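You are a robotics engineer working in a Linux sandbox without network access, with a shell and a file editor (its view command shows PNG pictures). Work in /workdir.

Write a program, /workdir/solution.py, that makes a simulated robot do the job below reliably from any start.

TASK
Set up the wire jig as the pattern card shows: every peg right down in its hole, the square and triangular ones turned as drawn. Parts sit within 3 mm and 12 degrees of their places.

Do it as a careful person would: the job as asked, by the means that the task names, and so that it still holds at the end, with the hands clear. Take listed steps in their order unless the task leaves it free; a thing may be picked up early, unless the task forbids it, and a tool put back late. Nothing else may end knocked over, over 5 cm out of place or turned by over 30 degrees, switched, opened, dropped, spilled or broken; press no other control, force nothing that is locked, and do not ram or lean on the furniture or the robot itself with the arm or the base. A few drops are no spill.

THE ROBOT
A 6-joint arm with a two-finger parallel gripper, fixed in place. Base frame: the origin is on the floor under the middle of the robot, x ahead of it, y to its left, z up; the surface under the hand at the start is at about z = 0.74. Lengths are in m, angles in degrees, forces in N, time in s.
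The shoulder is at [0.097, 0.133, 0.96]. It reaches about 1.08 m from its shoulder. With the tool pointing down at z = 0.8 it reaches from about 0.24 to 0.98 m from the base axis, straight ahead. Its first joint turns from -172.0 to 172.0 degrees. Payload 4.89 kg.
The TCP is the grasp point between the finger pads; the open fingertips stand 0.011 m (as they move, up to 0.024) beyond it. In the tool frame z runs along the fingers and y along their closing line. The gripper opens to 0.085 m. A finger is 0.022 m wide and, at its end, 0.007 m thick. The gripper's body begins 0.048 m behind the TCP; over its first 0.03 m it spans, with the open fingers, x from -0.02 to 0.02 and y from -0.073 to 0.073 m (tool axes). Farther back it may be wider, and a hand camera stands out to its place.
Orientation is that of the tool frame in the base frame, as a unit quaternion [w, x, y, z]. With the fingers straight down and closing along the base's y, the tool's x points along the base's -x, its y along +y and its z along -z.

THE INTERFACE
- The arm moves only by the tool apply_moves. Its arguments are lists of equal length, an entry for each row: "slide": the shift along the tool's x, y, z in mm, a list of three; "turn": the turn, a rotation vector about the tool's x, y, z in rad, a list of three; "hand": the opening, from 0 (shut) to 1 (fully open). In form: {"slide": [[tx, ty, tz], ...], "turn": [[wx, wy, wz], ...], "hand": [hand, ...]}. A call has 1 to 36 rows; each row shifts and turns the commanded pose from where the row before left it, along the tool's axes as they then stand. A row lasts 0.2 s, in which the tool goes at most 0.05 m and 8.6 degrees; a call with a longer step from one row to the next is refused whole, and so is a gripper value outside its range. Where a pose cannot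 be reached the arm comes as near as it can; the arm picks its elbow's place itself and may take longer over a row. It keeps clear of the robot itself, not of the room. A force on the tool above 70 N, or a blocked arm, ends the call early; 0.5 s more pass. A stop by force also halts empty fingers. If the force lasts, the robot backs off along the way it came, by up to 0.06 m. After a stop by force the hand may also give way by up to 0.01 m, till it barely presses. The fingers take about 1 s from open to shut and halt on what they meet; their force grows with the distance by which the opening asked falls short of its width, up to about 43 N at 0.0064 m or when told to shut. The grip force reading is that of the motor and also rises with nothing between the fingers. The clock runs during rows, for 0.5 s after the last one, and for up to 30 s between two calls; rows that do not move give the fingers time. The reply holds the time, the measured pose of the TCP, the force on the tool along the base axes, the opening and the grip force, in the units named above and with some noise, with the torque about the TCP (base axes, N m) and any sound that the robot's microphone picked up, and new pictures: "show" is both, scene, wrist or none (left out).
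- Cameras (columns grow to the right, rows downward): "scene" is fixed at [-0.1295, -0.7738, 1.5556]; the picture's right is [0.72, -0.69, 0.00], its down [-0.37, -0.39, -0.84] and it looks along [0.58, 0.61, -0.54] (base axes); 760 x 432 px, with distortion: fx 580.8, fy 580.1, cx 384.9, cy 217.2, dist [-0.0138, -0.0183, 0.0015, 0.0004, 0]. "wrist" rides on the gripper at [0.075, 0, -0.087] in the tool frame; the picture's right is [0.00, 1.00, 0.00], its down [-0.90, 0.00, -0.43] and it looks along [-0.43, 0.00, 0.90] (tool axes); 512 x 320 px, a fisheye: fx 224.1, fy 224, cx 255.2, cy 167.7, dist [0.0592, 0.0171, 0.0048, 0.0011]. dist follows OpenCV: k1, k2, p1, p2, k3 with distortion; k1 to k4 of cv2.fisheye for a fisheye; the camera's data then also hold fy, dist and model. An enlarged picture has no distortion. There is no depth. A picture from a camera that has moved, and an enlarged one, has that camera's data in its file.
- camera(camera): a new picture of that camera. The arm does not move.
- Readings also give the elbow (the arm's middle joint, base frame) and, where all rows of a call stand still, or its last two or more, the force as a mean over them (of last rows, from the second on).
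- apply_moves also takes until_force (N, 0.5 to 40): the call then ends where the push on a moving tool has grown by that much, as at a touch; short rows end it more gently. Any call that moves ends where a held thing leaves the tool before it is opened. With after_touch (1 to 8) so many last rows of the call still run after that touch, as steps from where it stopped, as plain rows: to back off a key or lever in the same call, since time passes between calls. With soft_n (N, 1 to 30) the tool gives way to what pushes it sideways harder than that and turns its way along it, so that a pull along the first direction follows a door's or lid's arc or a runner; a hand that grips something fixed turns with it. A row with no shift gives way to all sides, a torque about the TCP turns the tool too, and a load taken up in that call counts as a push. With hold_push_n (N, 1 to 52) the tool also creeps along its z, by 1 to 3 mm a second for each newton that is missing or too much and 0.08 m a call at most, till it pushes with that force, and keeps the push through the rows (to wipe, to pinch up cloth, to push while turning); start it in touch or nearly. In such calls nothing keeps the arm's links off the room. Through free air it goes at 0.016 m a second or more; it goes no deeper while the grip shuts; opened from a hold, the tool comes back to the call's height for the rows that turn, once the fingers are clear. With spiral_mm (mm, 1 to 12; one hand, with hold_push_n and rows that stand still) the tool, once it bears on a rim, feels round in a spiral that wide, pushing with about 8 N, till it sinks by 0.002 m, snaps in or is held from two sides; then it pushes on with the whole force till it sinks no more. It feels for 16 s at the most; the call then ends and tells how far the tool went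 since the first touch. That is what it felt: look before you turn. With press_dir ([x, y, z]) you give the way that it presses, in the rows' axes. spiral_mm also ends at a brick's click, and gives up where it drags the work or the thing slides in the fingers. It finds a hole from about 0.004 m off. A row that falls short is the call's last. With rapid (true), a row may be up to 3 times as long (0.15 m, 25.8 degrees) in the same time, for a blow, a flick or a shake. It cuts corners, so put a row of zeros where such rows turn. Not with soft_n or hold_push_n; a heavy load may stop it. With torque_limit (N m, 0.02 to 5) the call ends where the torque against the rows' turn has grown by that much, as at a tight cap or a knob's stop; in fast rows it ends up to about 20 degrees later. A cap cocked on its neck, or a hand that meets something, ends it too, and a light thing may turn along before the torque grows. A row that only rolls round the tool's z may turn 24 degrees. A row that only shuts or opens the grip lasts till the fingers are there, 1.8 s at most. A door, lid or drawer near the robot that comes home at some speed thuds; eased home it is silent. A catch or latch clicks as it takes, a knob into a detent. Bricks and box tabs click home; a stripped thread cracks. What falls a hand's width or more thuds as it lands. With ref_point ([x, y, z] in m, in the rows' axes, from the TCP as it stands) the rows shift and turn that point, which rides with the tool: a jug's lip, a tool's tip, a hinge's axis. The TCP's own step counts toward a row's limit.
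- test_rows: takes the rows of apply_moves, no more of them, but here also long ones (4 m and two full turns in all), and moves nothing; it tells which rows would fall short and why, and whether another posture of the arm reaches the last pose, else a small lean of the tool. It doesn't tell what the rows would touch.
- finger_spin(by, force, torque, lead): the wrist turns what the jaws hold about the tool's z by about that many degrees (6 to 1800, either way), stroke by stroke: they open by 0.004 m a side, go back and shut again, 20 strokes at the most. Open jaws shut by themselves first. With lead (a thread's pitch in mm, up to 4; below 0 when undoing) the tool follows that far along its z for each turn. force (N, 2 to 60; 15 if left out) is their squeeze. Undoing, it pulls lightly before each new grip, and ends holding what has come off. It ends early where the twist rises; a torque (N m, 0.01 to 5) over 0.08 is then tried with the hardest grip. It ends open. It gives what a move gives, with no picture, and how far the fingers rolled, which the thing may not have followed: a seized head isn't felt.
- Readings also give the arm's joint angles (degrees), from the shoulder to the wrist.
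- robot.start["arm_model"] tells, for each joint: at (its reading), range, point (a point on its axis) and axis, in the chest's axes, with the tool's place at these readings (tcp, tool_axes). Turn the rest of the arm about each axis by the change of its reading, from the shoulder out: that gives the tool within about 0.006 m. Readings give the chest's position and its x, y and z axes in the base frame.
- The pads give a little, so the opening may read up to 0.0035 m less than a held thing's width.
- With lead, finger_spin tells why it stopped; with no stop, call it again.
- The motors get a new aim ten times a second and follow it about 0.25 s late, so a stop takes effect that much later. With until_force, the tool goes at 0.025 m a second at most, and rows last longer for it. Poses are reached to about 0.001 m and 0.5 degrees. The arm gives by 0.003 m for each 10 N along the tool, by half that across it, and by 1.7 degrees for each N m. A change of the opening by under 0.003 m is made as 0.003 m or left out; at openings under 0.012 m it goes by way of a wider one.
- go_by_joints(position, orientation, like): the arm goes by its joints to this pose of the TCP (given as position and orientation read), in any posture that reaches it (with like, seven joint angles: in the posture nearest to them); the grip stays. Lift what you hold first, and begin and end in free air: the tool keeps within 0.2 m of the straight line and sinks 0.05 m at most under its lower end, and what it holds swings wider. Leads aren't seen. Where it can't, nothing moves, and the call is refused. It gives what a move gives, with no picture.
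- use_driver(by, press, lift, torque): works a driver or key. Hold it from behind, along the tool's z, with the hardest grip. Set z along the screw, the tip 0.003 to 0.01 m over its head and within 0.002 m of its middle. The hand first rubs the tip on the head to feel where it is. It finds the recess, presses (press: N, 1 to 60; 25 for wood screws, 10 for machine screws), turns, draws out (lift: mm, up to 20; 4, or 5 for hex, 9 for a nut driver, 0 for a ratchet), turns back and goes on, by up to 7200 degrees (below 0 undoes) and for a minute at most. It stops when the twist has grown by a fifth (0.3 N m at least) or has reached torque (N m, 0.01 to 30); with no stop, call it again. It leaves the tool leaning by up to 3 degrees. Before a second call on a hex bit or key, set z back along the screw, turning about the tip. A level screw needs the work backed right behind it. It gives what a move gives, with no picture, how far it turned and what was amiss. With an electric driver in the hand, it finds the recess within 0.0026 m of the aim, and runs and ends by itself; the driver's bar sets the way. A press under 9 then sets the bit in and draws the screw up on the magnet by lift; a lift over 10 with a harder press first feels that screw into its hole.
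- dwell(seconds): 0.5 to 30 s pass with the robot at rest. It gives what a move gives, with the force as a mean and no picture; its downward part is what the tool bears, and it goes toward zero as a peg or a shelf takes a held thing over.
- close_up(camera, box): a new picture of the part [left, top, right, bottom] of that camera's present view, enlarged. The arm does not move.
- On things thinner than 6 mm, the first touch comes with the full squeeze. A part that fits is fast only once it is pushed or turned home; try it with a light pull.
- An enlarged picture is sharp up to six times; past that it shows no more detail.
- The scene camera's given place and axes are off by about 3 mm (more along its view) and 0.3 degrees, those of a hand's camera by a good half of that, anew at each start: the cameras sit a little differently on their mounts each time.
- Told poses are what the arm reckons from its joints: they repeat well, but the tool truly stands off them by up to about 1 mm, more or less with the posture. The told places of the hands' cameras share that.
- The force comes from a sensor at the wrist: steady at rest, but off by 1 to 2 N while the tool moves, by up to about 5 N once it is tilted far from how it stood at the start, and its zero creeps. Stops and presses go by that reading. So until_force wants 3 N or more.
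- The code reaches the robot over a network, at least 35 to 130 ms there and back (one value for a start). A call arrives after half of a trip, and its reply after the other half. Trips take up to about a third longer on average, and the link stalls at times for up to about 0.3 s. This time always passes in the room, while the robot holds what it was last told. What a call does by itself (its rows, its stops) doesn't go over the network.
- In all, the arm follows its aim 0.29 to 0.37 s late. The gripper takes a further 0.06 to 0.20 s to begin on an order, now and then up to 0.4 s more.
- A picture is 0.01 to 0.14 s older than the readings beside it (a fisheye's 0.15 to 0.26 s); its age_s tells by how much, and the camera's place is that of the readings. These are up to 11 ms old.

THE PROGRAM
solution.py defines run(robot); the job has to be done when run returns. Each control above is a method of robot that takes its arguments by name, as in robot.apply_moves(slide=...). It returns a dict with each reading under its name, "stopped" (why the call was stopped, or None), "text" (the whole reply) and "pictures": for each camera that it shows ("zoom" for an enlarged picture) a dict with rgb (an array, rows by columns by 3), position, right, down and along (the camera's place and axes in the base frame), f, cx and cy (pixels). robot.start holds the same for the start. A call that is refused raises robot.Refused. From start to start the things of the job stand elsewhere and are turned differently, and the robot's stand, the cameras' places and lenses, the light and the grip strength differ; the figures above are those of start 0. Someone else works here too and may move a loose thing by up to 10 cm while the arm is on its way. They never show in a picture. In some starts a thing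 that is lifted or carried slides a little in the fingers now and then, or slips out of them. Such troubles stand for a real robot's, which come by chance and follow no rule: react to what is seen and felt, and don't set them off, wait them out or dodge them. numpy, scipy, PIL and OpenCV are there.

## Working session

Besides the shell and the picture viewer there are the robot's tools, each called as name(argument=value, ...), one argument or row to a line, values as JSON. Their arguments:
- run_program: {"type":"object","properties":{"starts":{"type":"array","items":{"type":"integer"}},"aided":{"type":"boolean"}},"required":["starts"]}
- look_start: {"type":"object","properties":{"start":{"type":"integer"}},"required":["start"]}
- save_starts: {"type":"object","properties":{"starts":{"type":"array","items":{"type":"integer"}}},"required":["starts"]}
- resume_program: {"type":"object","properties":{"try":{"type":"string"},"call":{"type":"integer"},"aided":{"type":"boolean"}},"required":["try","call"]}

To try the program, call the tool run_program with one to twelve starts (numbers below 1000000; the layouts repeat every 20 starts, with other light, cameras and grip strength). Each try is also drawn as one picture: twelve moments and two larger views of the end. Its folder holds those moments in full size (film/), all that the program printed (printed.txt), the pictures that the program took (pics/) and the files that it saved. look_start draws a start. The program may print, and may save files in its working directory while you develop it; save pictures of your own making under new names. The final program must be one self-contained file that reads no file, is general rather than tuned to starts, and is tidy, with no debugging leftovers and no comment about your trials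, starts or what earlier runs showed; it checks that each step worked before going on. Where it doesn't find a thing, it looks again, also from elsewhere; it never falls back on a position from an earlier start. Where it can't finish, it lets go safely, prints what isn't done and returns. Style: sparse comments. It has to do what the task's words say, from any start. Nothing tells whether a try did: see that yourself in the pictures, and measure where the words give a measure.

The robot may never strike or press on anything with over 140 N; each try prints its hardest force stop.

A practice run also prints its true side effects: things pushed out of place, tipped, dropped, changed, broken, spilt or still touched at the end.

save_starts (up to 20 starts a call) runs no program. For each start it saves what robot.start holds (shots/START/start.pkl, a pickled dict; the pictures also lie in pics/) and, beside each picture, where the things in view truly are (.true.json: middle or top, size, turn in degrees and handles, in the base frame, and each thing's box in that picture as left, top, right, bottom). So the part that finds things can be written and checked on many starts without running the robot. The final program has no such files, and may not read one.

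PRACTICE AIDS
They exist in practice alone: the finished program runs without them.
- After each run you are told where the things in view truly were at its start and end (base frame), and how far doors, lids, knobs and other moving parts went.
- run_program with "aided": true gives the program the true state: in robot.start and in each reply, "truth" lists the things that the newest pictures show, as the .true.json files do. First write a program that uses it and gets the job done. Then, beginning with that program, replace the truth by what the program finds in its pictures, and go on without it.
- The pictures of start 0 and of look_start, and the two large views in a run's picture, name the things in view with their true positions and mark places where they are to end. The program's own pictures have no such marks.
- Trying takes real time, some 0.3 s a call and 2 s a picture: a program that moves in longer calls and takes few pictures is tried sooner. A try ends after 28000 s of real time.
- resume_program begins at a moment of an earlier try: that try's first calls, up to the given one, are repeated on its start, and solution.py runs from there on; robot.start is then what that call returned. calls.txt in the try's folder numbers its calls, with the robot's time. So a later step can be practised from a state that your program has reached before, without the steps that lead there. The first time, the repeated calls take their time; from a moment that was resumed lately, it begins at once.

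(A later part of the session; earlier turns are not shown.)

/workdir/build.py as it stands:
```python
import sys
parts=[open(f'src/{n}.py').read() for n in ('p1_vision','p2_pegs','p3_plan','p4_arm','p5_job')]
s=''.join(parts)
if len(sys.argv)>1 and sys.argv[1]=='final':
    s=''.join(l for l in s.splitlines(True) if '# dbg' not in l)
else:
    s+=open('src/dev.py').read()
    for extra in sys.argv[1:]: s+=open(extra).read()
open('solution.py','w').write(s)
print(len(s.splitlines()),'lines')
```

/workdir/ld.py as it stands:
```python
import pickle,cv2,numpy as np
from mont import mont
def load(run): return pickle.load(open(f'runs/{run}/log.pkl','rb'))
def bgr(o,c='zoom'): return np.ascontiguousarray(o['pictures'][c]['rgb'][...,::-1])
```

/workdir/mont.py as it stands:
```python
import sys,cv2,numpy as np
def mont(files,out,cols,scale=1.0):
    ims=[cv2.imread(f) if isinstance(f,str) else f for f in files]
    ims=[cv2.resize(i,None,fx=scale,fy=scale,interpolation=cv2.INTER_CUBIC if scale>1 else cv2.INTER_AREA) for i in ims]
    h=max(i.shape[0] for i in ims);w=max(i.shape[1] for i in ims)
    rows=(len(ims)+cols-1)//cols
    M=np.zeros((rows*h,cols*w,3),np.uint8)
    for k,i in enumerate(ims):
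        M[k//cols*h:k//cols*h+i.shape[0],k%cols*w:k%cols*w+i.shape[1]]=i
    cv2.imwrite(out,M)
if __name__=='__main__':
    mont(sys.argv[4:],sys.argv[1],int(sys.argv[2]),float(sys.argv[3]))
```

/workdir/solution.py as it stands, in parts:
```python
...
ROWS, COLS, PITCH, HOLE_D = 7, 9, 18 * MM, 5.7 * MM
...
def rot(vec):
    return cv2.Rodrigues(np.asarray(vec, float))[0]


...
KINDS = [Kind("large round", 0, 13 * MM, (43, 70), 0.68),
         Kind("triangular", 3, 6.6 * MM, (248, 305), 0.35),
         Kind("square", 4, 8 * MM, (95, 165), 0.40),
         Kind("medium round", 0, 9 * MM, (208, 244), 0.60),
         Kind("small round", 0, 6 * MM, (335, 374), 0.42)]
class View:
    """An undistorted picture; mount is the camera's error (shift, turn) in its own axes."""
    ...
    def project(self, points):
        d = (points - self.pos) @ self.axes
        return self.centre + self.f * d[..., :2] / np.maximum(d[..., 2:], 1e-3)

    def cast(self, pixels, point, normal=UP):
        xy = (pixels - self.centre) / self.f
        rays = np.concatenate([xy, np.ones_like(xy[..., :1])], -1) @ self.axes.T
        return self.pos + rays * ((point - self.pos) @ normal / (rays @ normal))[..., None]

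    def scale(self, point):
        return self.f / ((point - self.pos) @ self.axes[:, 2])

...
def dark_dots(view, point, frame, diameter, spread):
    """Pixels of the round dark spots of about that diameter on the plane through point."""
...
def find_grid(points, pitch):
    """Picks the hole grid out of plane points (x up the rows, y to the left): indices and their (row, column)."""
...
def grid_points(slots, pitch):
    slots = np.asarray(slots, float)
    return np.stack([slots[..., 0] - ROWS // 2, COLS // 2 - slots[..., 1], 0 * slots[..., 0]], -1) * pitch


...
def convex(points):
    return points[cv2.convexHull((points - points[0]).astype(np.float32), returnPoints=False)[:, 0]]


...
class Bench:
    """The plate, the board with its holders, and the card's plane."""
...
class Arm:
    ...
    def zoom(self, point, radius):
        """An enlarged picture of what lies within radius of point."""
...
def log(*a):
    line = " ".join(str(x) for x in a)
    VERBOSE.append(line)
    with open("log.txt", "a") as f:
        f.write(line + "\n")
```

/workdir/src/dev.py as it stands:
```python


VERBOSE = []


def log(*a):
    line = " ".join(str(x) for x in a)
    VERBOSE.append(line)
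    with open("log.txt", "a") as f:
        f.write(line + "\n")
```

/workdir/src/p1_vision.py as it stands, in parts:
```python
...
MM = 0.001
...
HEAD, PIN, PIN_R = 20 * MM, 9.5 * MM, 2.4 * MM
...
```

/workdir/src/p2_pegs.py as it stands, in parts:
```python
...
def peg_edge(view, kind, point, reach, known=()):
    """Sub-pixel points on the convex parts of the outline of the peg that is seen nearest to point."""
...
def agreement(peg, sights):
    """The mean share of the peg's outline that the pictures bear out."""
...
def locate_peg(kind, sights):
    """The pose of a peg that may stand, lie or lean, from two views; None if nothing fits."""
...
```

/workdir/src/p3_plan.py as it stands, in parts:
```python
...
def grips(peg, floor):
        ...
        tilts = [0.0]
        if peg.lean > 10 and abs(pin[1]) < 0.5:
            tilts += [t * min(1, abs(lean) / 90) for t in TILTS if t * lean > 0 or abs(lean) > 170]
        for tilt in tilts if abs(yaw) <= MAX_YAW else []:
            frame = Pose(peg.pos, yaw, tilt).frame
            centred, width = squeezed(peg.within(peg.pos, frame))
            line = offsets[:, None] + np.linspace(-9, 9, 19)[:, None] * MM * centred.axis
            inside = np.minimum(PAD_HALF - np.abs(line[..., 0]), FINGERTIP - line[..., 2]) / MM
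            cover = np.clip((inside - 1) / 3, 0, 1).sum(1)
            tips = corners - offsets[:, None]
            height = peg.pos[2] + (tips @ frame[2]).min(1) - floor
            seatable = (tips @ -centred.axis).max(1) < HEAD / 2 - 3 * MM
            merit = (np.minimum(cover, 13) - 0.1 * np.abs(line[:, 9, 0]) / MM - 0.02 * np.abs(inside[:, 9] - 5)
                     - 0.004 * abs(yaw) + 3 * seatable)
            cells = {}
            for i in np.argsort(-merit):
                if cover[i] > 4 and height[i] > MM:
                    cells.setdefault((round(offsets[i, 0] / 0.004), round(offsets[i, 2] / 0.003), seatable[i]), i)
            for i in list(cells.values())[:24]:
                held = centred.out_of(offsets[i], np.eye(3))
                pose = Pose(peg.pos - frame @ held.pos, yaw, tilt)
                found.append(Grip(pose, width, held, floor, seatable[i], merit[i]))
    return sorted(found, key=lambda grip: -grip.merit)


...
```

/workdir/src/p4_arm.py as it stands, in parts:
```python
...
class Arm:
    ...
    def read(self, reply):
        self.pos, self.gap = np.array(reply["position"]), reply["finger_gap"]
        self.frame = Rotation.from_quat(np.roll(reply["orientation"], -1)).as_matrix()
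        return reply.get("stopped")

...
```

```bash
cd /workdir && python3 - <<'EOF'
s=open('src/p3_plan.py').read()
old=s[s.index("            cover = np.clip((inside - 1)"):s.index("            cells = {}")]
new='''            cover = np.clip(inside, 0, 1).sum(1)
            tips = corners - offsets[:, None]
            height = peg.pos[2] + (tips @ frame[2]).min(1) - floor
            depth = (tips @ -centred.axis).max(1)
            seatable = depth < HEAD / 2 - 0.8 * MM
            merit = (np.minimum(cover, 14) + np.minimum(inside.max(1), 5) - 0.15 * np.abs(offsets[:, 0]) / MM
                     + 0.02 * np.minimum(height / MM, 10) - 0.004 * abs(yaw))
'''
s=s.replace(old,new).replace("if cover[i] > 4 and","if cover[i] > 5 and")
open('src/p3_plan.py','w').write(s)
EOF
python3 build.py && python3 t_plan.py | cut -c1-170; wc -l src/*
```

```text
1108 lines
large grip [ 675.  -260.   793.5] 0 0 held [ 0.   0.  19.5] w 26.0 merit 19.1 | place [675.  -40.  797.5] 0 0 (3, 4) 0 gap 38.0 0.05s
tri grip [675.  182.8 793.5] 0 0 held [ 0.  -2.8 19.5] w 18.8 merit 19.1 | place [622.4 -37.6 797.5] -30 0 (0, 4) 0 gap 30.8 0.02s
sq grip [675.  180.  793.5] 0 0 held [ 0.   0.  19.5] w 16.0 merit 19.1 | place [711.   -4.  797.5] -45 0 (5, 2) 45 gap 28.0 0.01s
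small st grip [ 675. -173.  791.] -90 0 held [-6.   0.  19.5] w 12.0 merit 17.9 | place [615.   -4.  797.5] 0 0 (0, 2) 0 gap 24.0 0.08s
small st card grip [ 825.  -179.   787.5] 0 0 held [ 0.  0. 16.] w 12.0 merit 19.2 | place [621.  -4. 794.] 0 0 (0, 2) 0 gap 24.0 0.06s
sm lying gap grip [675.  74. 778.] -90 0 held [ 0.  0. 20.] w 12.0 merit 18.5 | place [555. -50. 778.] -90 0 None None gap 24.0 0.03s
sm lying free grip [555.  -57.  777.5] -90 -50 held [-4.   0.  25.5] w 12.0 merit 10.1 | place [711.   15.5 795. ] -90 40 (5, 2) 45 gap 24.0 0.01s
sm lying freex grip [539.8 -40.  779.2] 0 40 held [ 2.  0. 26.] w 12.0 merit 9.8 | place [711.  -25.2 793.2] -90 -50 (5, 2) 45 gap 24.0 0.01s
sm lying free-x grip [795. -40. 778.] 0 0 held [ 0.  0. 20.] w 12.0 merit 18.8 | place [555. -50. 778.] 90 0 None None gap 24.0 0.02s
sm lying along grip [679.8  71.  778. ] -90 0 held [-6.  -4.7 20. ] w 29.5 merit 17.6 | place [549.  -45.2 778. ] 0 0 None None gap 33.4 0.04s
me lying gap grip [675.   74.  780.5] -90 0 held [ 0.   0.  19.5] w 18.0 merit 18.7 | place [555.  -50.  780.5] -90 0 None None gap 30.0 0.03s
me lying free grip [555.  -55.4 779.4] 90 40 held [ 0.  0. 24.] w 18.0 merit 14.6 | place [711.   14.4 793.4] 90 -50 (5, 2) 45 gap 30.0 0.01s
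me lying freex grip [539.6 -40.  779.4] 0 40 held [ 0.  0. 24.] w 18.0 merit 15.0 | place [711.  -22.4 793.4] -90 -50 (5, 2) 45 gap 30.0 0.01s
me lying free-x grip [795.  -40.  780.5] 0 0 held [ 0.   0.  19.5] w 18.0 merit 19.1 | place [555.  -50.  780.5] 90 0 None None gap 30.0 0.03s
me lying along grip [679.8  74.  780.5] -90 0 held [-6.  -4.7 19.5] w 29.5 merit 17.8 | place [549.  -45.2 780.5] 0 0 None None gap 41.5 0.03s
sq lying gap grip [675.   74.  779.5] -90 0 held [ 0.   0.  19.5] w 16.0 merit 18.7 | place [555.  -50.  779.5] -90 0 None None gap 28.0 0.03s
sq lying free grip [555.  -57.9 777.6] -90 -50 held [-2.  0. 25.] w 16.0 merit 12.4 | place [698.6   8.4 795.9] -45 40 (5, 2) 45 gap 28.0 0.01s
sq lying freex grip [538.9 -40.  779.2] 0 40 held [ 0. -0. 25.] w 16.0 merit 13.3 | place [621.   12.8 794.1] -90 -50 (0, 0) None gap 28.0 0.01s
sq lying free-x grip [795.  -40.  779.5] 0 0 held [ 0.   0.  19.5] w 16.0 merit 19.1 | place [555.  -50.  779.5] 90 0 None None gap 28.0 0.03s
sq lying along grip [679.8  73.  779.5] -90 0 held [-6.  -4.7 19.5] w 29.5 merit 17.8 | place [549.  -45.2 779.5] 0 0 None None gap 41.5 0.04s
la lying gap grip [675.   74.  784.5] -90 0 held [ 0.   0.  19.5] w 26.0 merit 18.8 | place [555.  -50.  784.5] -90 0 None None gap 38.0 0.04s
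la lying free grip [555.  -55.8 779.2] 90 40 held [-3.  0. 21.] w 26.0 merit 18.2 | place [711.   10.2 793.8] 90 -50 (5, 2) 45 gap 38.0 0.02s
la lying freex grip [539.2 -40.  779.2] 0 40 held [-3.  0. 21.] w 26.0 merit 18.6 | place [711.  -18.2 793.8] -90 -50 (5, 2) 45 gap 38.0 0.01s
la lying free-x grip [795.  -40.  784.5] 0 0 held [ 0.   0.  19.5] w 26.0 merit 19.2 | place [555.  -50.  784.5] 90 0 None None gap 38.0 0.03s
la lying along grip [679.8  75.  784.5] -90 0 held [-3.  -4.7 19.5] w 29.5 merit 18.3 | place [552.  -45.2 784.5] 0 0 None None gap 41.5 0.04s
tr lying gap grip [675.   74.  778.1] -90 0 held [ 0.   0.  19.5] w 21.5 merit 18.7 | place [555.  -50.  778.1] -90 0 None None gap 33.5 0.03s
tr lying free grip [555.  -55.9 779.2] 90 40 held [ 1.  0. 26.] w 21.5 merit 10.2 | place [705.7  15.9 793.9] 105 -50 (5, 2) 45 gap 33.5 0.01s
tr lying freex grip [539.1 -40.  779.2] 0 40 held [ 1.  0. 26.] w 21.5 merit 10.6 | place [705.7  15.9 793.9] 105 -50 (5, 2) 45 gap 33.5 0.01s
tr lying free-x grip [795.  -40.  778.1] 0 0 held [ 0.   0.  19.5] w 21.5 merit 19.0 | place [555.  -50.  778.1] 90 0 None None gap 33.5 0.02s
tr lying along grip [679.8  71.6 778.1] -90 0 held [-6.  -4.7 19.5] w 29.5 merit 17.8 | place [549.  -45.2 778.1] 0 0 None None gap 37.0 0.04s
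inverted grip [544.1 -40.  779.6] 0 40 held [ 3.   0.  20.5] w 18.0 merit 18.6 | place [555.  -32.4 776.4] 90 -50 None None gap 30.0 0.08s
inclined grip [555.  -33.7 787. ] -90 18 held [ 0.  0. 20.] w 26.0 merit 18.8 | place [675.  -47.7 796.4] -90 -23 (3, 4) 45 gap 38.0 0.02s
   10 src/dev.py
  194 src/p1_vision.py
  174 src/p2_pegs.py
  268 src/p3_plan.py
  109 src/p4_arm.py
  353 src/p5_job.py
 1108 total
```

run_program(
  starts=[0,13,18],
)

```text
start 0: the program ran to its end; ended at 586 s after 414 calls; force stops 0; side effects: none; picture: runs/006_start0/film.png
truly, at the start (base frame, m): large round peg middle [0.675, -0.26, 0.769], turned -90.0 degrees; medium round peg middle [0.675, 0.13, 0.769], turned -90.0 degrees; medium round peg middle [0.74, -0.179, 0.767], turned -117.0 degrees; medium round peg middle [0.62, 0.23, 0.769], turned -90.0 degrees; square peg middle [0.62, 0.13, 0.769], turned -45.0 degrees; square peg middle [0.668, -0.368, 0.767], turned -153.0 degrees; triangular peg middle [0.672, 0.178, 0.769], turned -60.0 degrees; small round peg middle [0.624, -0.174, 0.767], turned 47.0 degrees; small round peg middle [0.73, 0.13, 0.769], turned -90.0 degrees; small round peg middle [0.62, -0.26, 0.769], turned -90.0 degrees; small round peg middle [0.62, 0.18, 0.769], turned -90.0 degrees; small round peg middle [0.73, -0.26, 0.769], turned -90.0 degrees; small round peg middle [0.675, 0.23, 0.769], turned -90.0 degrees; steel peg plate middle [0.675, -0.04, 0.76], turned -90.0 degrees; grey project board middle [0.675, -0.04, 0.752], turned -90.0 degrees; pattern card middle [0.947, -0.04, 0.873], turned -90.0 degrees
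truly, at the end (base frame, m): large round peg middle [0.675, -0.04, 0.773], turned -99.0 degrees; medium round peg middle [0.675, 0.13, 0.769], turned -90.0 degrees; medium round peg middle [0.657, -0.094, 0.773], turned -34.0 degrees; medium round peg middle [0.62, 0.23, 0.769], turned -90.0 degrees; square peg middle [0.62, 0.13, 0.769], turned -45.0 degrees; square peg middle [0.711, -0.076, 0.773], turned -180.0 degrees; triangular peg middle [0.672, 0.178, 0.769], turned -60.0 degrees; small round peg middle [0.621, -0.076, 0.773], turned 101.0 degrees; small round peg middle [0.73, 0.13, 0.769], turned -90.0 degrees; small round peg middle [0.62, -0.26, 0.769], turned -90.0 degrees; small round peg middle [0.62, 0.18, 0.769], turned -90.0 degrees; small round peg middle [0.73, -0.26, 0.769], turned -90.0 degrees; small round peg middle [0.675, 0.23, 0.769], turned -90.0 degrees; steel peg plate middle [0.675, -0.04, 0.76], turned -90.0 degrees; grey project board middle [0.675, -0.04, 0.752], turned -90.0 degrees; pattern card middle [0.947, -0.04, 0.873], turned -90.0 degrees
Looking again: the small round peg is not where it was seen
Looking again: the peg is not seen in the fingers
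Looking again: the peg has left the fingers
Looking again: the peg is not seen in the fingers
Looking again: the large round peg is not where it was seen
Not done: no peg in E4, E1, G6, C6, E7, B3, I7, A7, I5, A5, G1, C1

start 13: the program ran to its end; ended at 1288 s after 997 calls; force stops 0; side effects: none; picture: runs/006_start13/film.png
truly, at the start (base frame, m): large round peg middle [0.625, -0.26, 0.769], turned -90.0 degrees; medium round peg middle [0.625, 0.13, 0.769], turned -90.0 degrees; medium round peg middle [0.726, -0.177, 0.767], turned -139.0 degrees; medium round peg middle [0.57, 0.23, 0.769], turned -90.0 degrees; square peg middle [0.574, 0.074, 0.76], turned 174.0 degrees; square peg middle [0.631, -0.345, 0.767], turned 116.0 degrees; triangular peg middle [0.622, 0.178, 0.769], turned -60.0 degrees; small round peg middle [0.57, -0.21, 0.769], turned -90.0 degrees; small round peg middle [0.68, 0.13, 0.769], turned -90.0 degrees; small round peg middle [0.57, -0.26, 0.769], turned -90.0 degrees; small round peg middle [0.57, 0.18, 0.769], turned -90.0 degrees; small round peg middle [0.68, -0.26, 0.769], turned -90.0 degrees; small round peg middle [0.625, 0.23, 0.769], turned -90.0 degrees; steel peg plate middle [0.625, -0.04, 0.76], turned -90.0 degrees
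truly, at the end (base frame, m): large round peg middle [0.625, -0.04, 0.773], turned -90.0 degrees; medium round peg middle [0.607, -0.094, 0.773], turned -98.0 degrees; medium round peg middle [0.607, 0.014, 0.773], turned -101.0 degrees; medium round peg middle [0.679, -0.04, 0.773], turned -90.0 degrees; square peg middle [0.661, -0.004, 0.773], turned -90.0 degrees; square peg middle [0.661, -0.076, 0.773], turned 90.0 degrees; triangular peg middle [0.568, -0.04, 0.773], turned -91.0 degrees; small round peg middle [0.571, -0.076, 0.773], turned -60.0 degrees; small round peg middle [0.504, -0.031, 0.767], turned -89.0 degrees; small round peg middle [0.571, -0.004, 0.773], turned -176.0 degrees; small round peg middle [0.679, 0.032, 0.773], turned -90.0 degrees; small round peg middle [0.679, -0.112, 0.773], turned -91.0 degrees; small round peg middle [0.643, 0.032, 0.773], turned -90.0 degrees; steel peg plate middle [0.625, -0.04, 0.76], turned -90.0 degrees; grey project board middle [0.625, -0.04, 0.752], turned -90.0 degrees; pattern card middle [0.899, -0.035, 0.873], turned -90.0 degrees
Looking again: the medium round peg is not where it was seen
Looking again: the peg did not go into E1
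Looking again: the peg is not seen in the fingers
Looking again: the peg is not seen in the fingers
Looking again: the peg is not seen in the fingers
Looking again: the peg is not seen in the fingers
Looking again: the peg is not seen in the fingers
Looking again: the peg is not seen in the fingers
Looking again: the peg is not seen in the fingers
Looking again: the peg is not seen in the fingers
Looking again: the peg is not seen in the fingers
Looking again: the peg is not seen in the fingers
Looking again: the peg is not seen in the fingers
Not done: no peg in E4, H3, I5, C1, G1

start 18: the program ran to its end; ended at 428 s after 282 calls; force stops 0; side effects: none; picture: runs/006_start18/film.png
truly, at the start (base frame, m): large round peg middle [0.675, -0.31, 0.769], turned -90.0 degrees; medium round peg middle [0.675, 0.08, 0.769], turned -90.0 degrees; medium round peg middle [0.805, -0.253, 0.767], turned -22.0 degrees; medium round peg middle [0.62, 0.18, 0.769], turned -90.0 degrees; square peg middle [0.62, 0.08, 0.769], turned -45.0 degrees; square peg middle [0.675, -0.36, 0.769], turned -45.0 degrees; triangular peg middle [0.672, 0.129, 0.769], turned -60.0 degrees; small round peg middle [0.651, -0.212, 0.767], turned 11.0 degrees; small round peg middle [0.708, 0.028, 0.758], turned 1.0 degrees; small round peg middle [0.62, -0.31, 0.769], turned -90.0 degrees; small round peg middle [0.62, 0.13, 0.769], turned -90.0 degrees; small round peg middle [0.73, -0.31, 0.769], turned -90.0 degrees; small round peg middle [0.675, 0.18, 0.769], turned -90.0 degrees; steel peg plate middle [0.675, -0.09, 0.76], turned -90.0 degrees; grey project board middle [0.675, -0.09, 0.752], turned -90.0 degrees; pattern card middle [0.947, -0.09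, 0.873], turned -90.0 degrees
truly, at the end (base frame, m): large round peg middle [0.675, -0.31, 0.769], turned -90.0 degrees; medium round peg middle [0.675, 0.08, 0.769], turned -90.0 degrees; medium round peg middle [0.729, -0.09, 0.773], turned -8.0 degrees; medium round peg middle [0.62, 0.18, 0.769], turned -90.0 degrees; square peg middle [0.62, 0.08, 0.769], turned -45.0 degrees; square peg middle [0.675, -0.36, 0.769], turned -45.0 degrees; triangular peg middle [0.672, 0.129, 0.769], turned -60.0 degrees; small round peg middle [0.693, -0.161, 0.773], turned 11.0 degrees; small round peg middle [0.573, -0.101, 0.758], turned -90.0 degrees; small round peg middle [0.62, -0.31, 0.769], turned -90.0 degrees; small round peg middle [0.62, 0.13, 0.769], turned -90.0 degrees; small round peg middle [0.73, -0.31, 0.769], turned -90.0 degrees; small round peg middle [0.675, 0.18, 0.769], turned -90.0 degrees; steel peg plate middle [0.675, -0.09, 0.76], turned -90.0 degrees; grey project board middle [0.675, -0.09, 0.752], turned -90.0 degrees; pattern card middle [0.947, -0.09, 0.873], turned -90.0 degrees
Looking again: the peg is not seen in the fingers
Looking again: the peg did not go into G1
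Looking again: the peg did not go into G1
Looking again: the peg did not go into G1
Looking again: the peg did not go into G1
Stopped: the peg has left the fingers
Not done: no peg in E4, E1, C6, G6, H3, B3, I7, A7, A5, C1, G1
```

```bash
cd /workdir; grep -v "^   apply" runs/006_start0/log.txt | cut -c1-220 | head -90
```

```text
cal 63 63 [ 0.6913 -0.1122  0.8835]
cal 65 63 [ 0.6751 -0.0221  0.9041]
cal 63 63 [ 0.707  -0.0396  0.9018]
cal 63 63 [ 0.6737 -0.0577  0.9035]
cal 63 63 [0.6899 0.0324 0.8838]
mount [ 2.5  -0.31 -0.27  1.17 -8.44  5.01 -0.97 -0.17 -0.82 -0.42] rms 0.276 [ 0.6767 -0.0401  0.7672]
card pitch 0.025651564362253413
card [0.24300319 0.05871428 0.09199083] [-0.86750923  0.00786041  0.49735897] 13
chart [[[177.0, 397.0], [-165.0, -396.0]], [[79.0, -294.0], [-76.0, -148.0]], [[78.0, 148.0], [-77.0, 294.0]]]
survey 13 [('sq', 671, -371), ('me', 747, -175), ('sm', 628, -171), ('la', 679, -261), ('tr', 676, 180), ('sq', 620, 131), ('me', 621, 231), ('me', 676, 129), ('sm', 677, 231), ('sm', 623, -260), ('sm', 621, 181), ('sm',
peg square [ 668.7 -368.7  771.7] lean 0.8 pin -35 face 71.2 agree 0.83
  plan grip yaw -19 tilt 0 place yaw -45 tilt 0 G6 gap 28.0
  grip gap 16.0 of 16.0 [-0.1  0.  15.1]
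  in hand [-0.66  0.14  0.33] pin 2.4 agree 0.78
  in hand [-0.57  0.37  0.34] pin 2.3 agree 0.75
  holes 4 4 [ 0.54 -0.1   0.  ]
  down short 1.1 [ 0.19 -0.28  1.12]
  seated? G6 [ 0.9 -0.  -0.8] lean 0.7 turn -0.4
peg medium round [ 740.5 -178.7  771.7] lean 2.1 pin -49 face 2.2 agree 0.90
  plan grip yaw -90 tilt 0 place yaw 0 tilt 0 H3 gap 30.0
  grip gap 18.0 of 18.0 [-5.9 -0.  18. ]
  in hand [-5.41 -0.73  4.95] pin -5.1 agree 0.82
  in hand [-4.75 -0.38  4.66] pin -5.3 agree 0.79
  holes 7 7 [ 0.54 -0.56  0.  ]
  down short 6.4 [ 0.11 -0.04  6.36]
  spiral [ 2.31 -0.24 -2.84]
  seated? H3 [ 1.  -0.4  0.1] lean 1.2 turn 0.0
peg small round [ 624.9 -174.4  771.2] lean 1.2 pin -65 face 31.6 agree 0.74
  plan grip yaw -90 tilt 0 place yaw 0 tilt 0 I5 gap 24.0
  grip gap 12.0 of 12.0 [-3.  -0.  15.5]
  in hand [-8.75 -0.73 10.72] pin -6.3 agree 0.78
  in hand [-9.15 -0.56 11.98] pin -0.3 agree 0.79
  in hand [-8.65 -0.44 11.41] pin -2.6 agree 0.79
  holes 3 3 [ 0.78 -0.35  0.  ]
  down short -1.4 [-0.82  0.3  -1.42]
  seated? I5 [-5.1  0.6  4.4] lean 1.4 turn 0.0
peg small round [ 686.  -112.1  786.6] lean 1.9 pin -38 face 20.2 agree 0.63
  plan grip yaw 0 tilt 0 place yaw 0 tilt 0 I5 gap 24.0
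  grip gap 12.0 of 12.0 [ 0.3  0.  16. ]
  in hand [-7.76 -0.49  8.74] pin -9.8 agree 0.86
  in hand [-7.89 -0.7   9.21] pin -9.0 agree 0.76
  holes 5 5 [ 1.11 -0.38  0.  ]
  down short 1.9 [-0.26 -0.11  1.91]
  seated? G6 [-0.3 -0.8 -1.9] lean 1.2 turn -2.2
  seated? H3 [-0.3 -0.1  0.4] lean 1.9 turn 0.0
survey 12 [('sq', 713, -77), ('sm', 679, -183), ('la', 678, -261), ('tr', 676, 181), ('sq', 620, 131), ('me', 621, 231), ('me', 676, 129), ('sm', 677, 231), ('sm', 623, -260), ('sm', 621, 181), ('sm', 733, -261), ('sm', 
peg square [712.2 -77.  778.1] lean 1.3 pin 1 face 45.4 agree 0.87
  seated? G6 [-0.1 -0.4  0.9] lean 1.3 turn 0.7
peg small round [ 677.  -182.   757.2] lean 90.7 pin -1 face 82.0 agree 0.68
  plan grip yaw 89 tilt 0 place yaw 0 tilt 0 None gap 33.5
  grip gap 29.6 of 29.6 [ 5.2  4.7 19.5]
peg small round [556.5 -48.9 756.2] lean 89.1 pin -90 face 167.4 agree 0.66
  plan grip yaw 90 tilt -50 place yaw -90 tilt 40 G1 gap 24.0
  grip gap 11.6 of 12.0 [-3.5  0.  27.5]
  in hand [-0.2   1.27  0.29] pin -37.7 agree 0.30
  seated? H3 [-0.1 -0.1 -0.1] lean 1.7 turn 0.0
  seated? G6 [ 0.1 -0.7 -1.9] lean 1.3 turn -2.2
survey 12 [('sq', 713, -76), ('sm', 568, -48), ('la', 679, -261), ('tr', 677, 181), ('sq', 621, 131), ('me', 622, 231), ('me', 676, 129), ('sm', 677, 231), ('sm', 623, -259), ('sm', 621, 181), ('sm', 733, -261), ('sm', 7
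peg square [711.5 -76.2 778.1] lean 2.3 pin -172 face 42.7 agree 0.65
  seated? G6 [-0.8  0.4  0.9] lean 2.3 turn -2.1
peg small round [567.6 -49.6 756.4] lean 89.6 pin 179 face -47.0 agree 0.83
  plan grip yaw -1 tilt 0 place yaw -90 tilt -0 None gap 24.0
  grip gap 12.0 of 12.0 [ 0.5 -0.  20.9]
peg small round [558.  -47.1 758.6] lean 93.1 pin 91 face 173.7 agree 0.62
  plan grip yaw -89 tilt -50 place yaw -90 tilt 43 G1 gap 24.0
  grip gap 12.0 of 12.0 [-3.3  0.  25. ]
  seated? H3 [-0.3  0.1  0.3] lean 2.1 turn 0.0
  seated? G6 [-0.3 -0.7 -2.1] lean 1.3 turn -2.2
survey 12 [('sq', 713, -76), ('sm', 561, -46), ('la', 678, -261), ('tr', 676, 180), ('sq', 620, 131), ('me', 621, 231), ('me', 676, 129), ('sm', 677, 231), ('sm', 623, -259), ('sm', 621, 181), ('sm', 733, -261), ('sm', 7
peg square [711.5 -76.1 778.1] lean 2.2 pin -160 face 42.5 agree 0.68
  seated? G6 [-0.8  0.4  0.9] lean 2.2 turn -2.2
peg small round [558.1 -46.8 758.1] lean 93.1 pin 88 face 1.9 agree 0.61
  plan grip yaw -92 tilt -50 place yaw -90 tilt 43 G1 gap 24.0
  grip gap 12.0 of 12.0 [-3.7  0.  25.9]
  seated? H3 [-0.2  0.2  0.6] lean 1.9 turn 0.0
  seated? G6 [-0.2 -0.4 -1.3] lean 1.5 turn -2.6
survey 12 [('sq', 713, -76), ('sm', 571, -60), ('la', 678, -261), ('tr', 676, 181), ('sq', 620, 131), ('me', 621, 231), ('me', 676, 129), ('sm', 677, 231), ('sm', 622, -260), ('sm', 621, 181), ('sm', 733, -261), ('sm', 7
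peg square [711.7 -76.3 777.7] lean 2.2 pin -124 face 42.4 agree 0.77
  seated? G6 [-0.6  0.3  0.5] lean 2.2 turn -2.3
peg small round [570.2 -62.2 757.5] lean 89.3 pin 176 face 83.7 agree 0.79
  plan grip yaw -4 tilt 0 place yaw -90 tilt -1 None gap 24.0
  grip gap 12.0 of 12.0 [-0.7 -0.  19.8]
peg small round [555.6 -48.7 757.8] lean 93.5 pin 91 face 33.3 agree 0.62
  plan grip yaw 91 tilt 40 place yaw 90 tilt -54 G1 gap 24.0
  grip gap 11.6 of 12.0 [ 0.8 -0.  26. ]
  in hand [-5.79 -0.28 16.11] pin 38.4 agree 0.95
  in hand [ 0.23 -0.17  6.47] pin 34.6 agree 0.84
  holes 9 9 [-0.15 -1.14  0.  ]
  down short 4.2 [0.22 0.34 4.17]
  spiral [-0.08  5.74 -1.83]
```

```bash
cd /workdir && sed -n 20,75p runs/006_start0/calls.txt | cut -c1-150; ls runs/006_start0/pics | grep png | head -40 | tr '\n' ' '
```

```text
20 28.6 s close_up
21 31.2 s apply_moves
22 31.3 s close_up
23 33.8 s apply_moves
24 33.9 s close_up
25 35.4 s apply_moves
26 35.5 s close_up
27 36.1 s test_rows
28 36.2 s test_rows
29 37.5 s apply_moves
30 38.5 s apply_moves
31 41.6 s apply_moves
32 43.1 s apply_moves
33 44.6 s apply_moves
34 47.7 s apply_moves
35 47.9 s close_up
36 49.8 s apply_moves
37 49.9 s close_up
38 50.9 s apply_moves
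39 52.0 s apply_moves
40 52.9 s apply_moves
41 55.0 s apply_moves
42 56.3 s apply_moves
43 57.8 s apply_moves
44 59.1 s apply_moves
45 59.3 s close_up
46 61.8 s apply_moves
47 61.9 s close_up
48 63.5 s apply_moves
49 63.6 s close_up
50 64.3 s test_rows
51 64.4 s test_rows
52 67.8 s apply_moves
53 68.7 s apply_moves
54 69.6 s apply_moves
55 70.5 s apply_moves
56 73.8 s apply_moves
57 75.3 s apply_moves
58 76.8 s apply_moves
59 80.8 s apply_moves
60 80.9 s close_up
61 81.9 s apply_moves
62 83.6 s apply_moves
63 83.7 s close_up
64 84.7 s apply_moves
65 85.6 s apply_moves
66 86.5 s apply_moves
67 88.2 s apply_moves
68 92.1 s apply_moves
69 93.4 s apply_moves
70 94.9 s apply_moves
71 96.2 s apply_moves
72 96.3 s close_up
73 97.7 s apply_moves
74 97.8 s close_up
75 99.3 s apply_moves
000_scene.png 000_wrist.png 002_zoom.png 005_zoom.png 007_zoom.png 010_zoom.png 012_zoom.png 015_zoom.png 017_zoom.png 020_zoom.png 022_zoom.png 025_zoom.png 027_zoom.png 030_zoom.png 032_zoom.png 043_zoom.png 045_zoom.png 055_zoom.png 057_zoom.png 059_zoom.png 074_zoom.png 077_zoom.png 088_zoom.png 091_zoom.png 093_zoom.png 104_zoom.png 108_zoom.png 112_zoom.png 122_zoom.png 124_zoom.png 126_zoom.png 139_zoom.png 142_zoom.png 151_zoom.png 153_zoom.png 155_zoom.png 158_zoom.png 160_zoom.png 162_zoom.png 164_zoom.png 
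```

```bash
cd /workdir/runs/006_start0/pics && python3 ../../../mont.py ../../../v/a.png 5 0.6 043_zoom.png 045_zoom.png 074_zoom.png 077_zoom.png 088_zoom.png 104_zoom.png 108_zoom.png 112_zoom.png 122_zoom.png 139_zoom.png 142_zoom.png 151_zoom.png $(ls *zoom.png | sed -n '46,53p')
```

```text
(no output)
```

View /workdir/v/a.png

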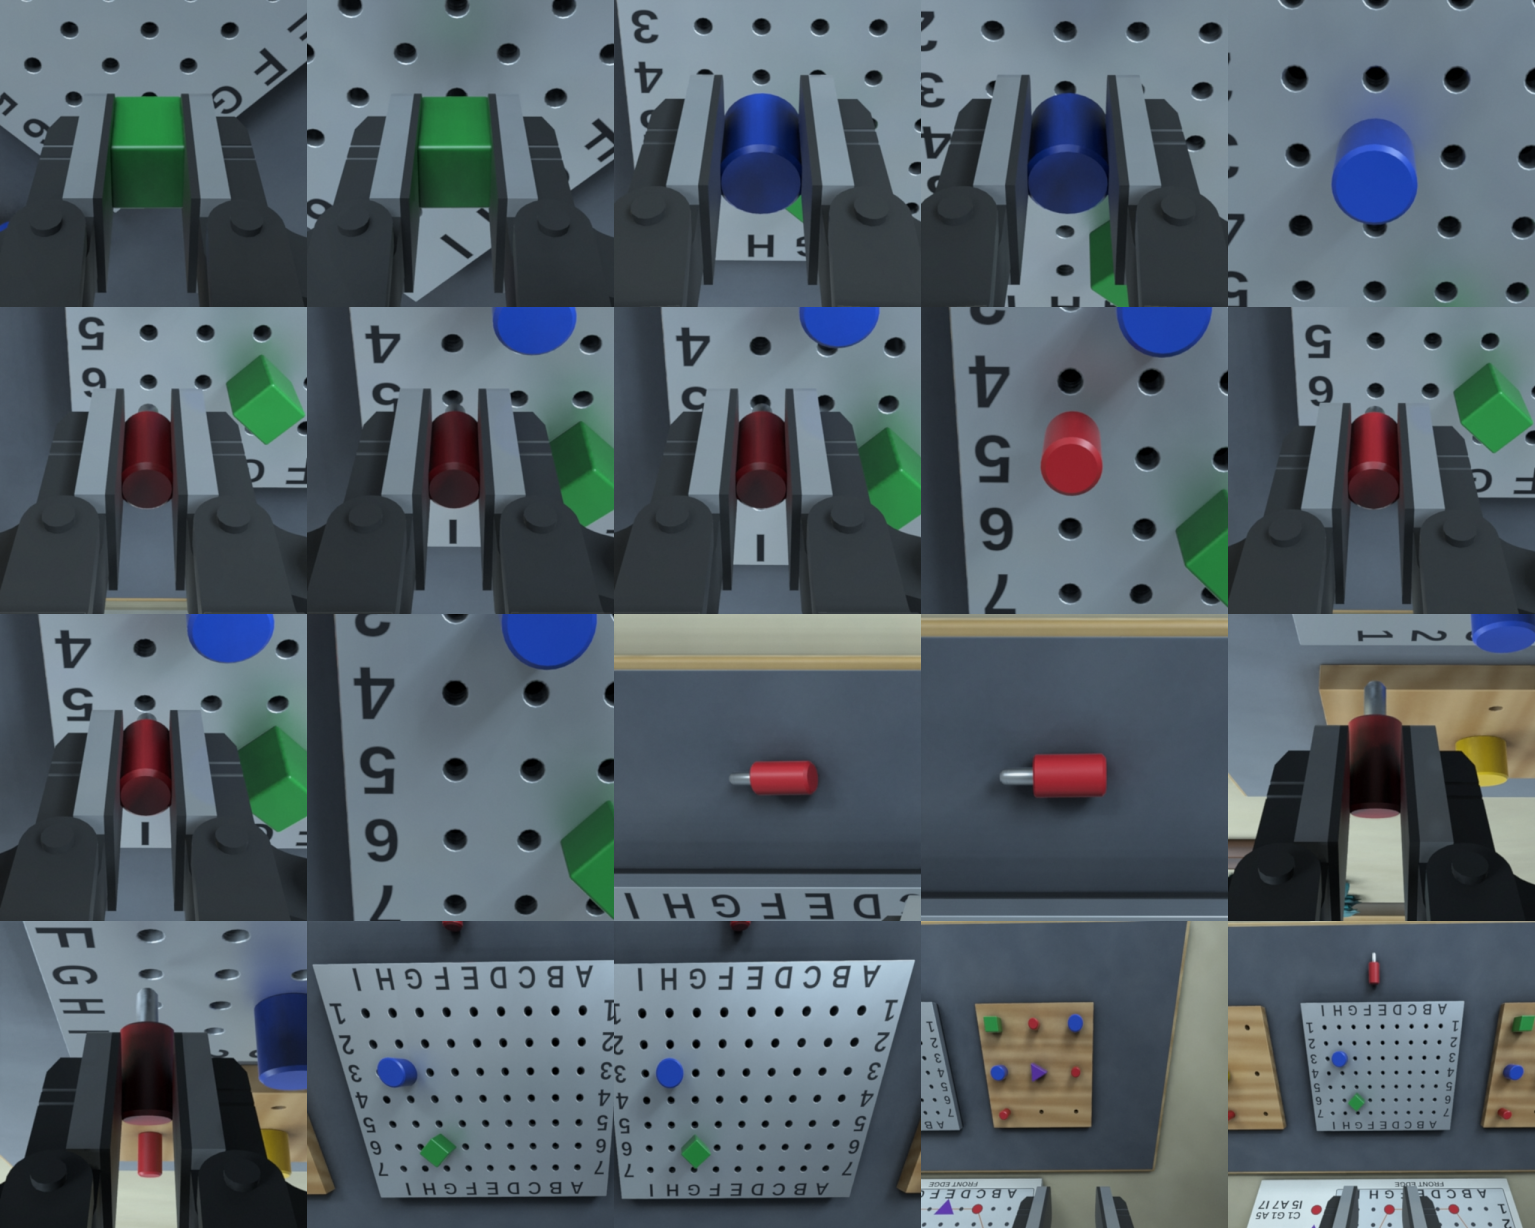

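```bash
cd /workdir && cat > rp.py <<'EOF'
import json,glob,re,numpy as np,cv2
import solution
from solution import *
from mont import mont
solution.log=lambda *a:None
np.set_printoptions(suppress=True,linewidth=200)
K={k.name[:2]:k for k in KINDS}
class Run:
    def __init__(s,name):
        s.d='runs/'+name; s.files=sorted(glob.glob(s.d+'/pics/*zoom.png'),key=lambda f:int(f.split('/')[-1].split('_')[0]))
        s.log=open(s.d+'/log.txt').read()
        m=re.search(r'mount \[(.*?)\] rms \S+ \[(.*?)\]',s.log,re.S); x=np.array(m[1].split(),float)
        s.mount=x[:6]*MM; s.bench=Bench(np.array(m[2].split(),float),x[9])
    def view(s,n,mount=None):
        f=s.files[n] if n<0 or isinstance(n,int) else f'{s.d}/pics/{n}_zoom.png'
        p=json.load(open(f[:-3]+'json')); p['rgb']=cv2.imread(f)[...,::-1]
        return View(p,s.mount if mount is None else mount)
def draw(v,pegs=(),edge=None,crop=None,at=None,z=2):
    im=cv2.resize(v.rgb[...,::-1],None,fx=z,fy=z,interpolation=cv2.INTER_CUBIC)
    for g,c in zip(pegs,[(255,255,255),(0,255,255),(255,255,0)]):
        cv2.polylines(im,[((convex(v.project(g.head))*z+(z-1)/2)*16).astype(np.int32)],True,c,1,cv2.LINE_AA,4)
    if edge is not None:
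        for q in (edge*z+(z-1)/2).round().astype(int): im[np.clip(q[1],0,len(im)-1),np.clip(q[0],0,len(im)-1)]=(0,255,0)
    if crop:
        c=np.clip((v.project(pegs[0].pos if at is None else at)*z).astype(int),crop,len(im)-crop); im=im[c[1]-crop:c[1]+crop,c[0]-crop:c[0]+crop]
    return im
EOF
cat > t1.py <<'EOF'
from rp import *
for name in ('006_start0','006_start13','006_start18'):
    r=Run(name); b=r.bench
    print(name,r.mount*1000,b.centre,b.yaw)
    for i in range(6):
        v=r.view(i); d,sl=dark_dots(v,b.centre,np.eye(3),HOLE_D,0.3),None
        f,sl=find_grid(v.cast(d,b.centre)[:,:2],PITCH); d=d[f]
        def res(x): return (v.project(b.centre+x[:3]*MM+grid_points(sl,PITCH)@rot(x[3:]*MM).T@b.frame.T)-d).ravel()/v.scale(b.centre)/MM
        o=least_squares(res,np.zeros(6)); print('  ',i,len(d),o.x.round(2),o.fun.std().round(3))
r=Run('006_start0'); ims=[]
for k,a,c,p in (('sm','151','153',(0.677,-0.182,0.757)),('sm','124','126',(0.686,-0.112,0.786)),('sm','091','093',(0.625,-0.174,0.771)),('me','057','059',(0.740,-0.179,0.771))):
    pass
print([f.split('/')[-1][:3] for f in r.files[25:50]])
EOF
python3 t1.py
```

```text
006_start0 [ 2.5  -0.31 -0.27  1.17 -8.44  5.01] [ 0.6767 -0.0401  0.7672] -0.42
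   0 63 [-0.01  0.01  0.09  2.   -7.79 -5.23] 0.103
   1 63 [ 0.38 -0.32  0.83  1.97  5.09 -3.36] 0.04
   2 63 [-0.07 -0.1  -0.45  8.45  0.03 -6.7 ] 0.043
   3 63 [-0.15 -0.13  0.07 -0.1  -2.18 -5.78] 0.036
   4 63 [ 0.34 -0.15  0.61  4.03 -4.49 -6.98] 0.038
   5 63 [ -0.37  -0.27  -0.9    5.84 -10.87  -3.44] 0.036
006_start13 [ 0.53  1.96  1.14 -4.09  6.47  0.4 ] [ 0.6227 -0.0388  0.7675] 0.1
   0 63 [ 0.02 -0.09 -0.49 -0.28 -2.68  2.54] 0.102
   1 63 [ 0.05  0.03  0.17 -1.36  1.47  1.71] 0.035
   2 63 [ 0.17  0.01  0.   -0.04  2.95  2.67] 0.04
   3 63 [-0.03 -0.17  0.08  1.98  2.96  1.71] 0.038
   4 63 [-0.11  0.02  0.08  1.7   6.98  2.99] 0.043
   5 63 [ 0.22  0.02 -0.08  2.75  5.5   1.05] 0.035
006_start18 [ 0.18 -2.18  2.74  0.53 -0.46  0.57] [ 0.6749 -0.0878  0.7673] -0.02
   0 63 [-0.07  0.06  0.19 -1.62 -5.75  1.82] 0.115
   1 63 [-0.06 -0.13  0.3  -0.79  1.3   2.49] 0.034
   2 63 [ 0.07 -0.11 -0.23  2.24  2.7   1.6 ] 0.038
   3 63 [-0.08  0.01  0.    0.59  0.67  1.38] 0.032
   4 63 [ 0.05 -0.04  0.11  0.29  0.41  1.2 ] 0.035
   5 63 [-0.07 -0.08 -0.04  3.28  0.52  2.  ] 0.034
['112', '122', '124', '126', '139', '142', '151', '153', '155', '158', '160', '162', '164', '167', '169', '171', '173', '176', '178', '180', '198', '201', '212', '215', '224']
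```

```bash
cd /workdir && cat > t1.py <<'EOF'
from rp import *
r=Run('006_start0'); ims=[]
for k,a,c,p in (('sm','171','173',(0.677,-0.182,0.757)),('sm','151','153',(0.677,-0.182,0.757)),('sm','124','126',(0.686,-0.112,0.786)),('sm','091','093',(0.625,-0.174,0.771)),('me','057','059',(0.740,-0.179,0.771)),('sq','030','032',(0.668,-0.368,0.771))):
    p=np.array(p)
    S=[(v,peg_edge(v,K[k],p,0.02)) for v in (r.view(a),r.view(c))]
    if any(e is None for _,e in S): print('none',a); continue
    g=locate_peg(K[k],S)
    print(a,g and ((g.pos*1000).round(1),g.lean,agreement(g,S)))
    for v,e in S: ims.append(draw(v,[g],e,190,z=2))
mont(ims,'v/a.png',4,1)
EOF
python3 t1.py
```

```text
Traceback (most recent call last):
  File "/workdir/t1.py", line 5, in <module>
    S=[(v,peg_edge(v,K[k],p,0.02)) for v in (r.view(a),r.view(c))]
                                             ~~~~~~^^^
  File "/workdir/rp.py", line 15, in view
    f=s.files[n] if n<0 or isinstance(n,int) else f'{s.d}/pics/{n}_zoom.png'
                    ^^^
TypeError: '<' not supported between instances of 'str' and 'int'
```

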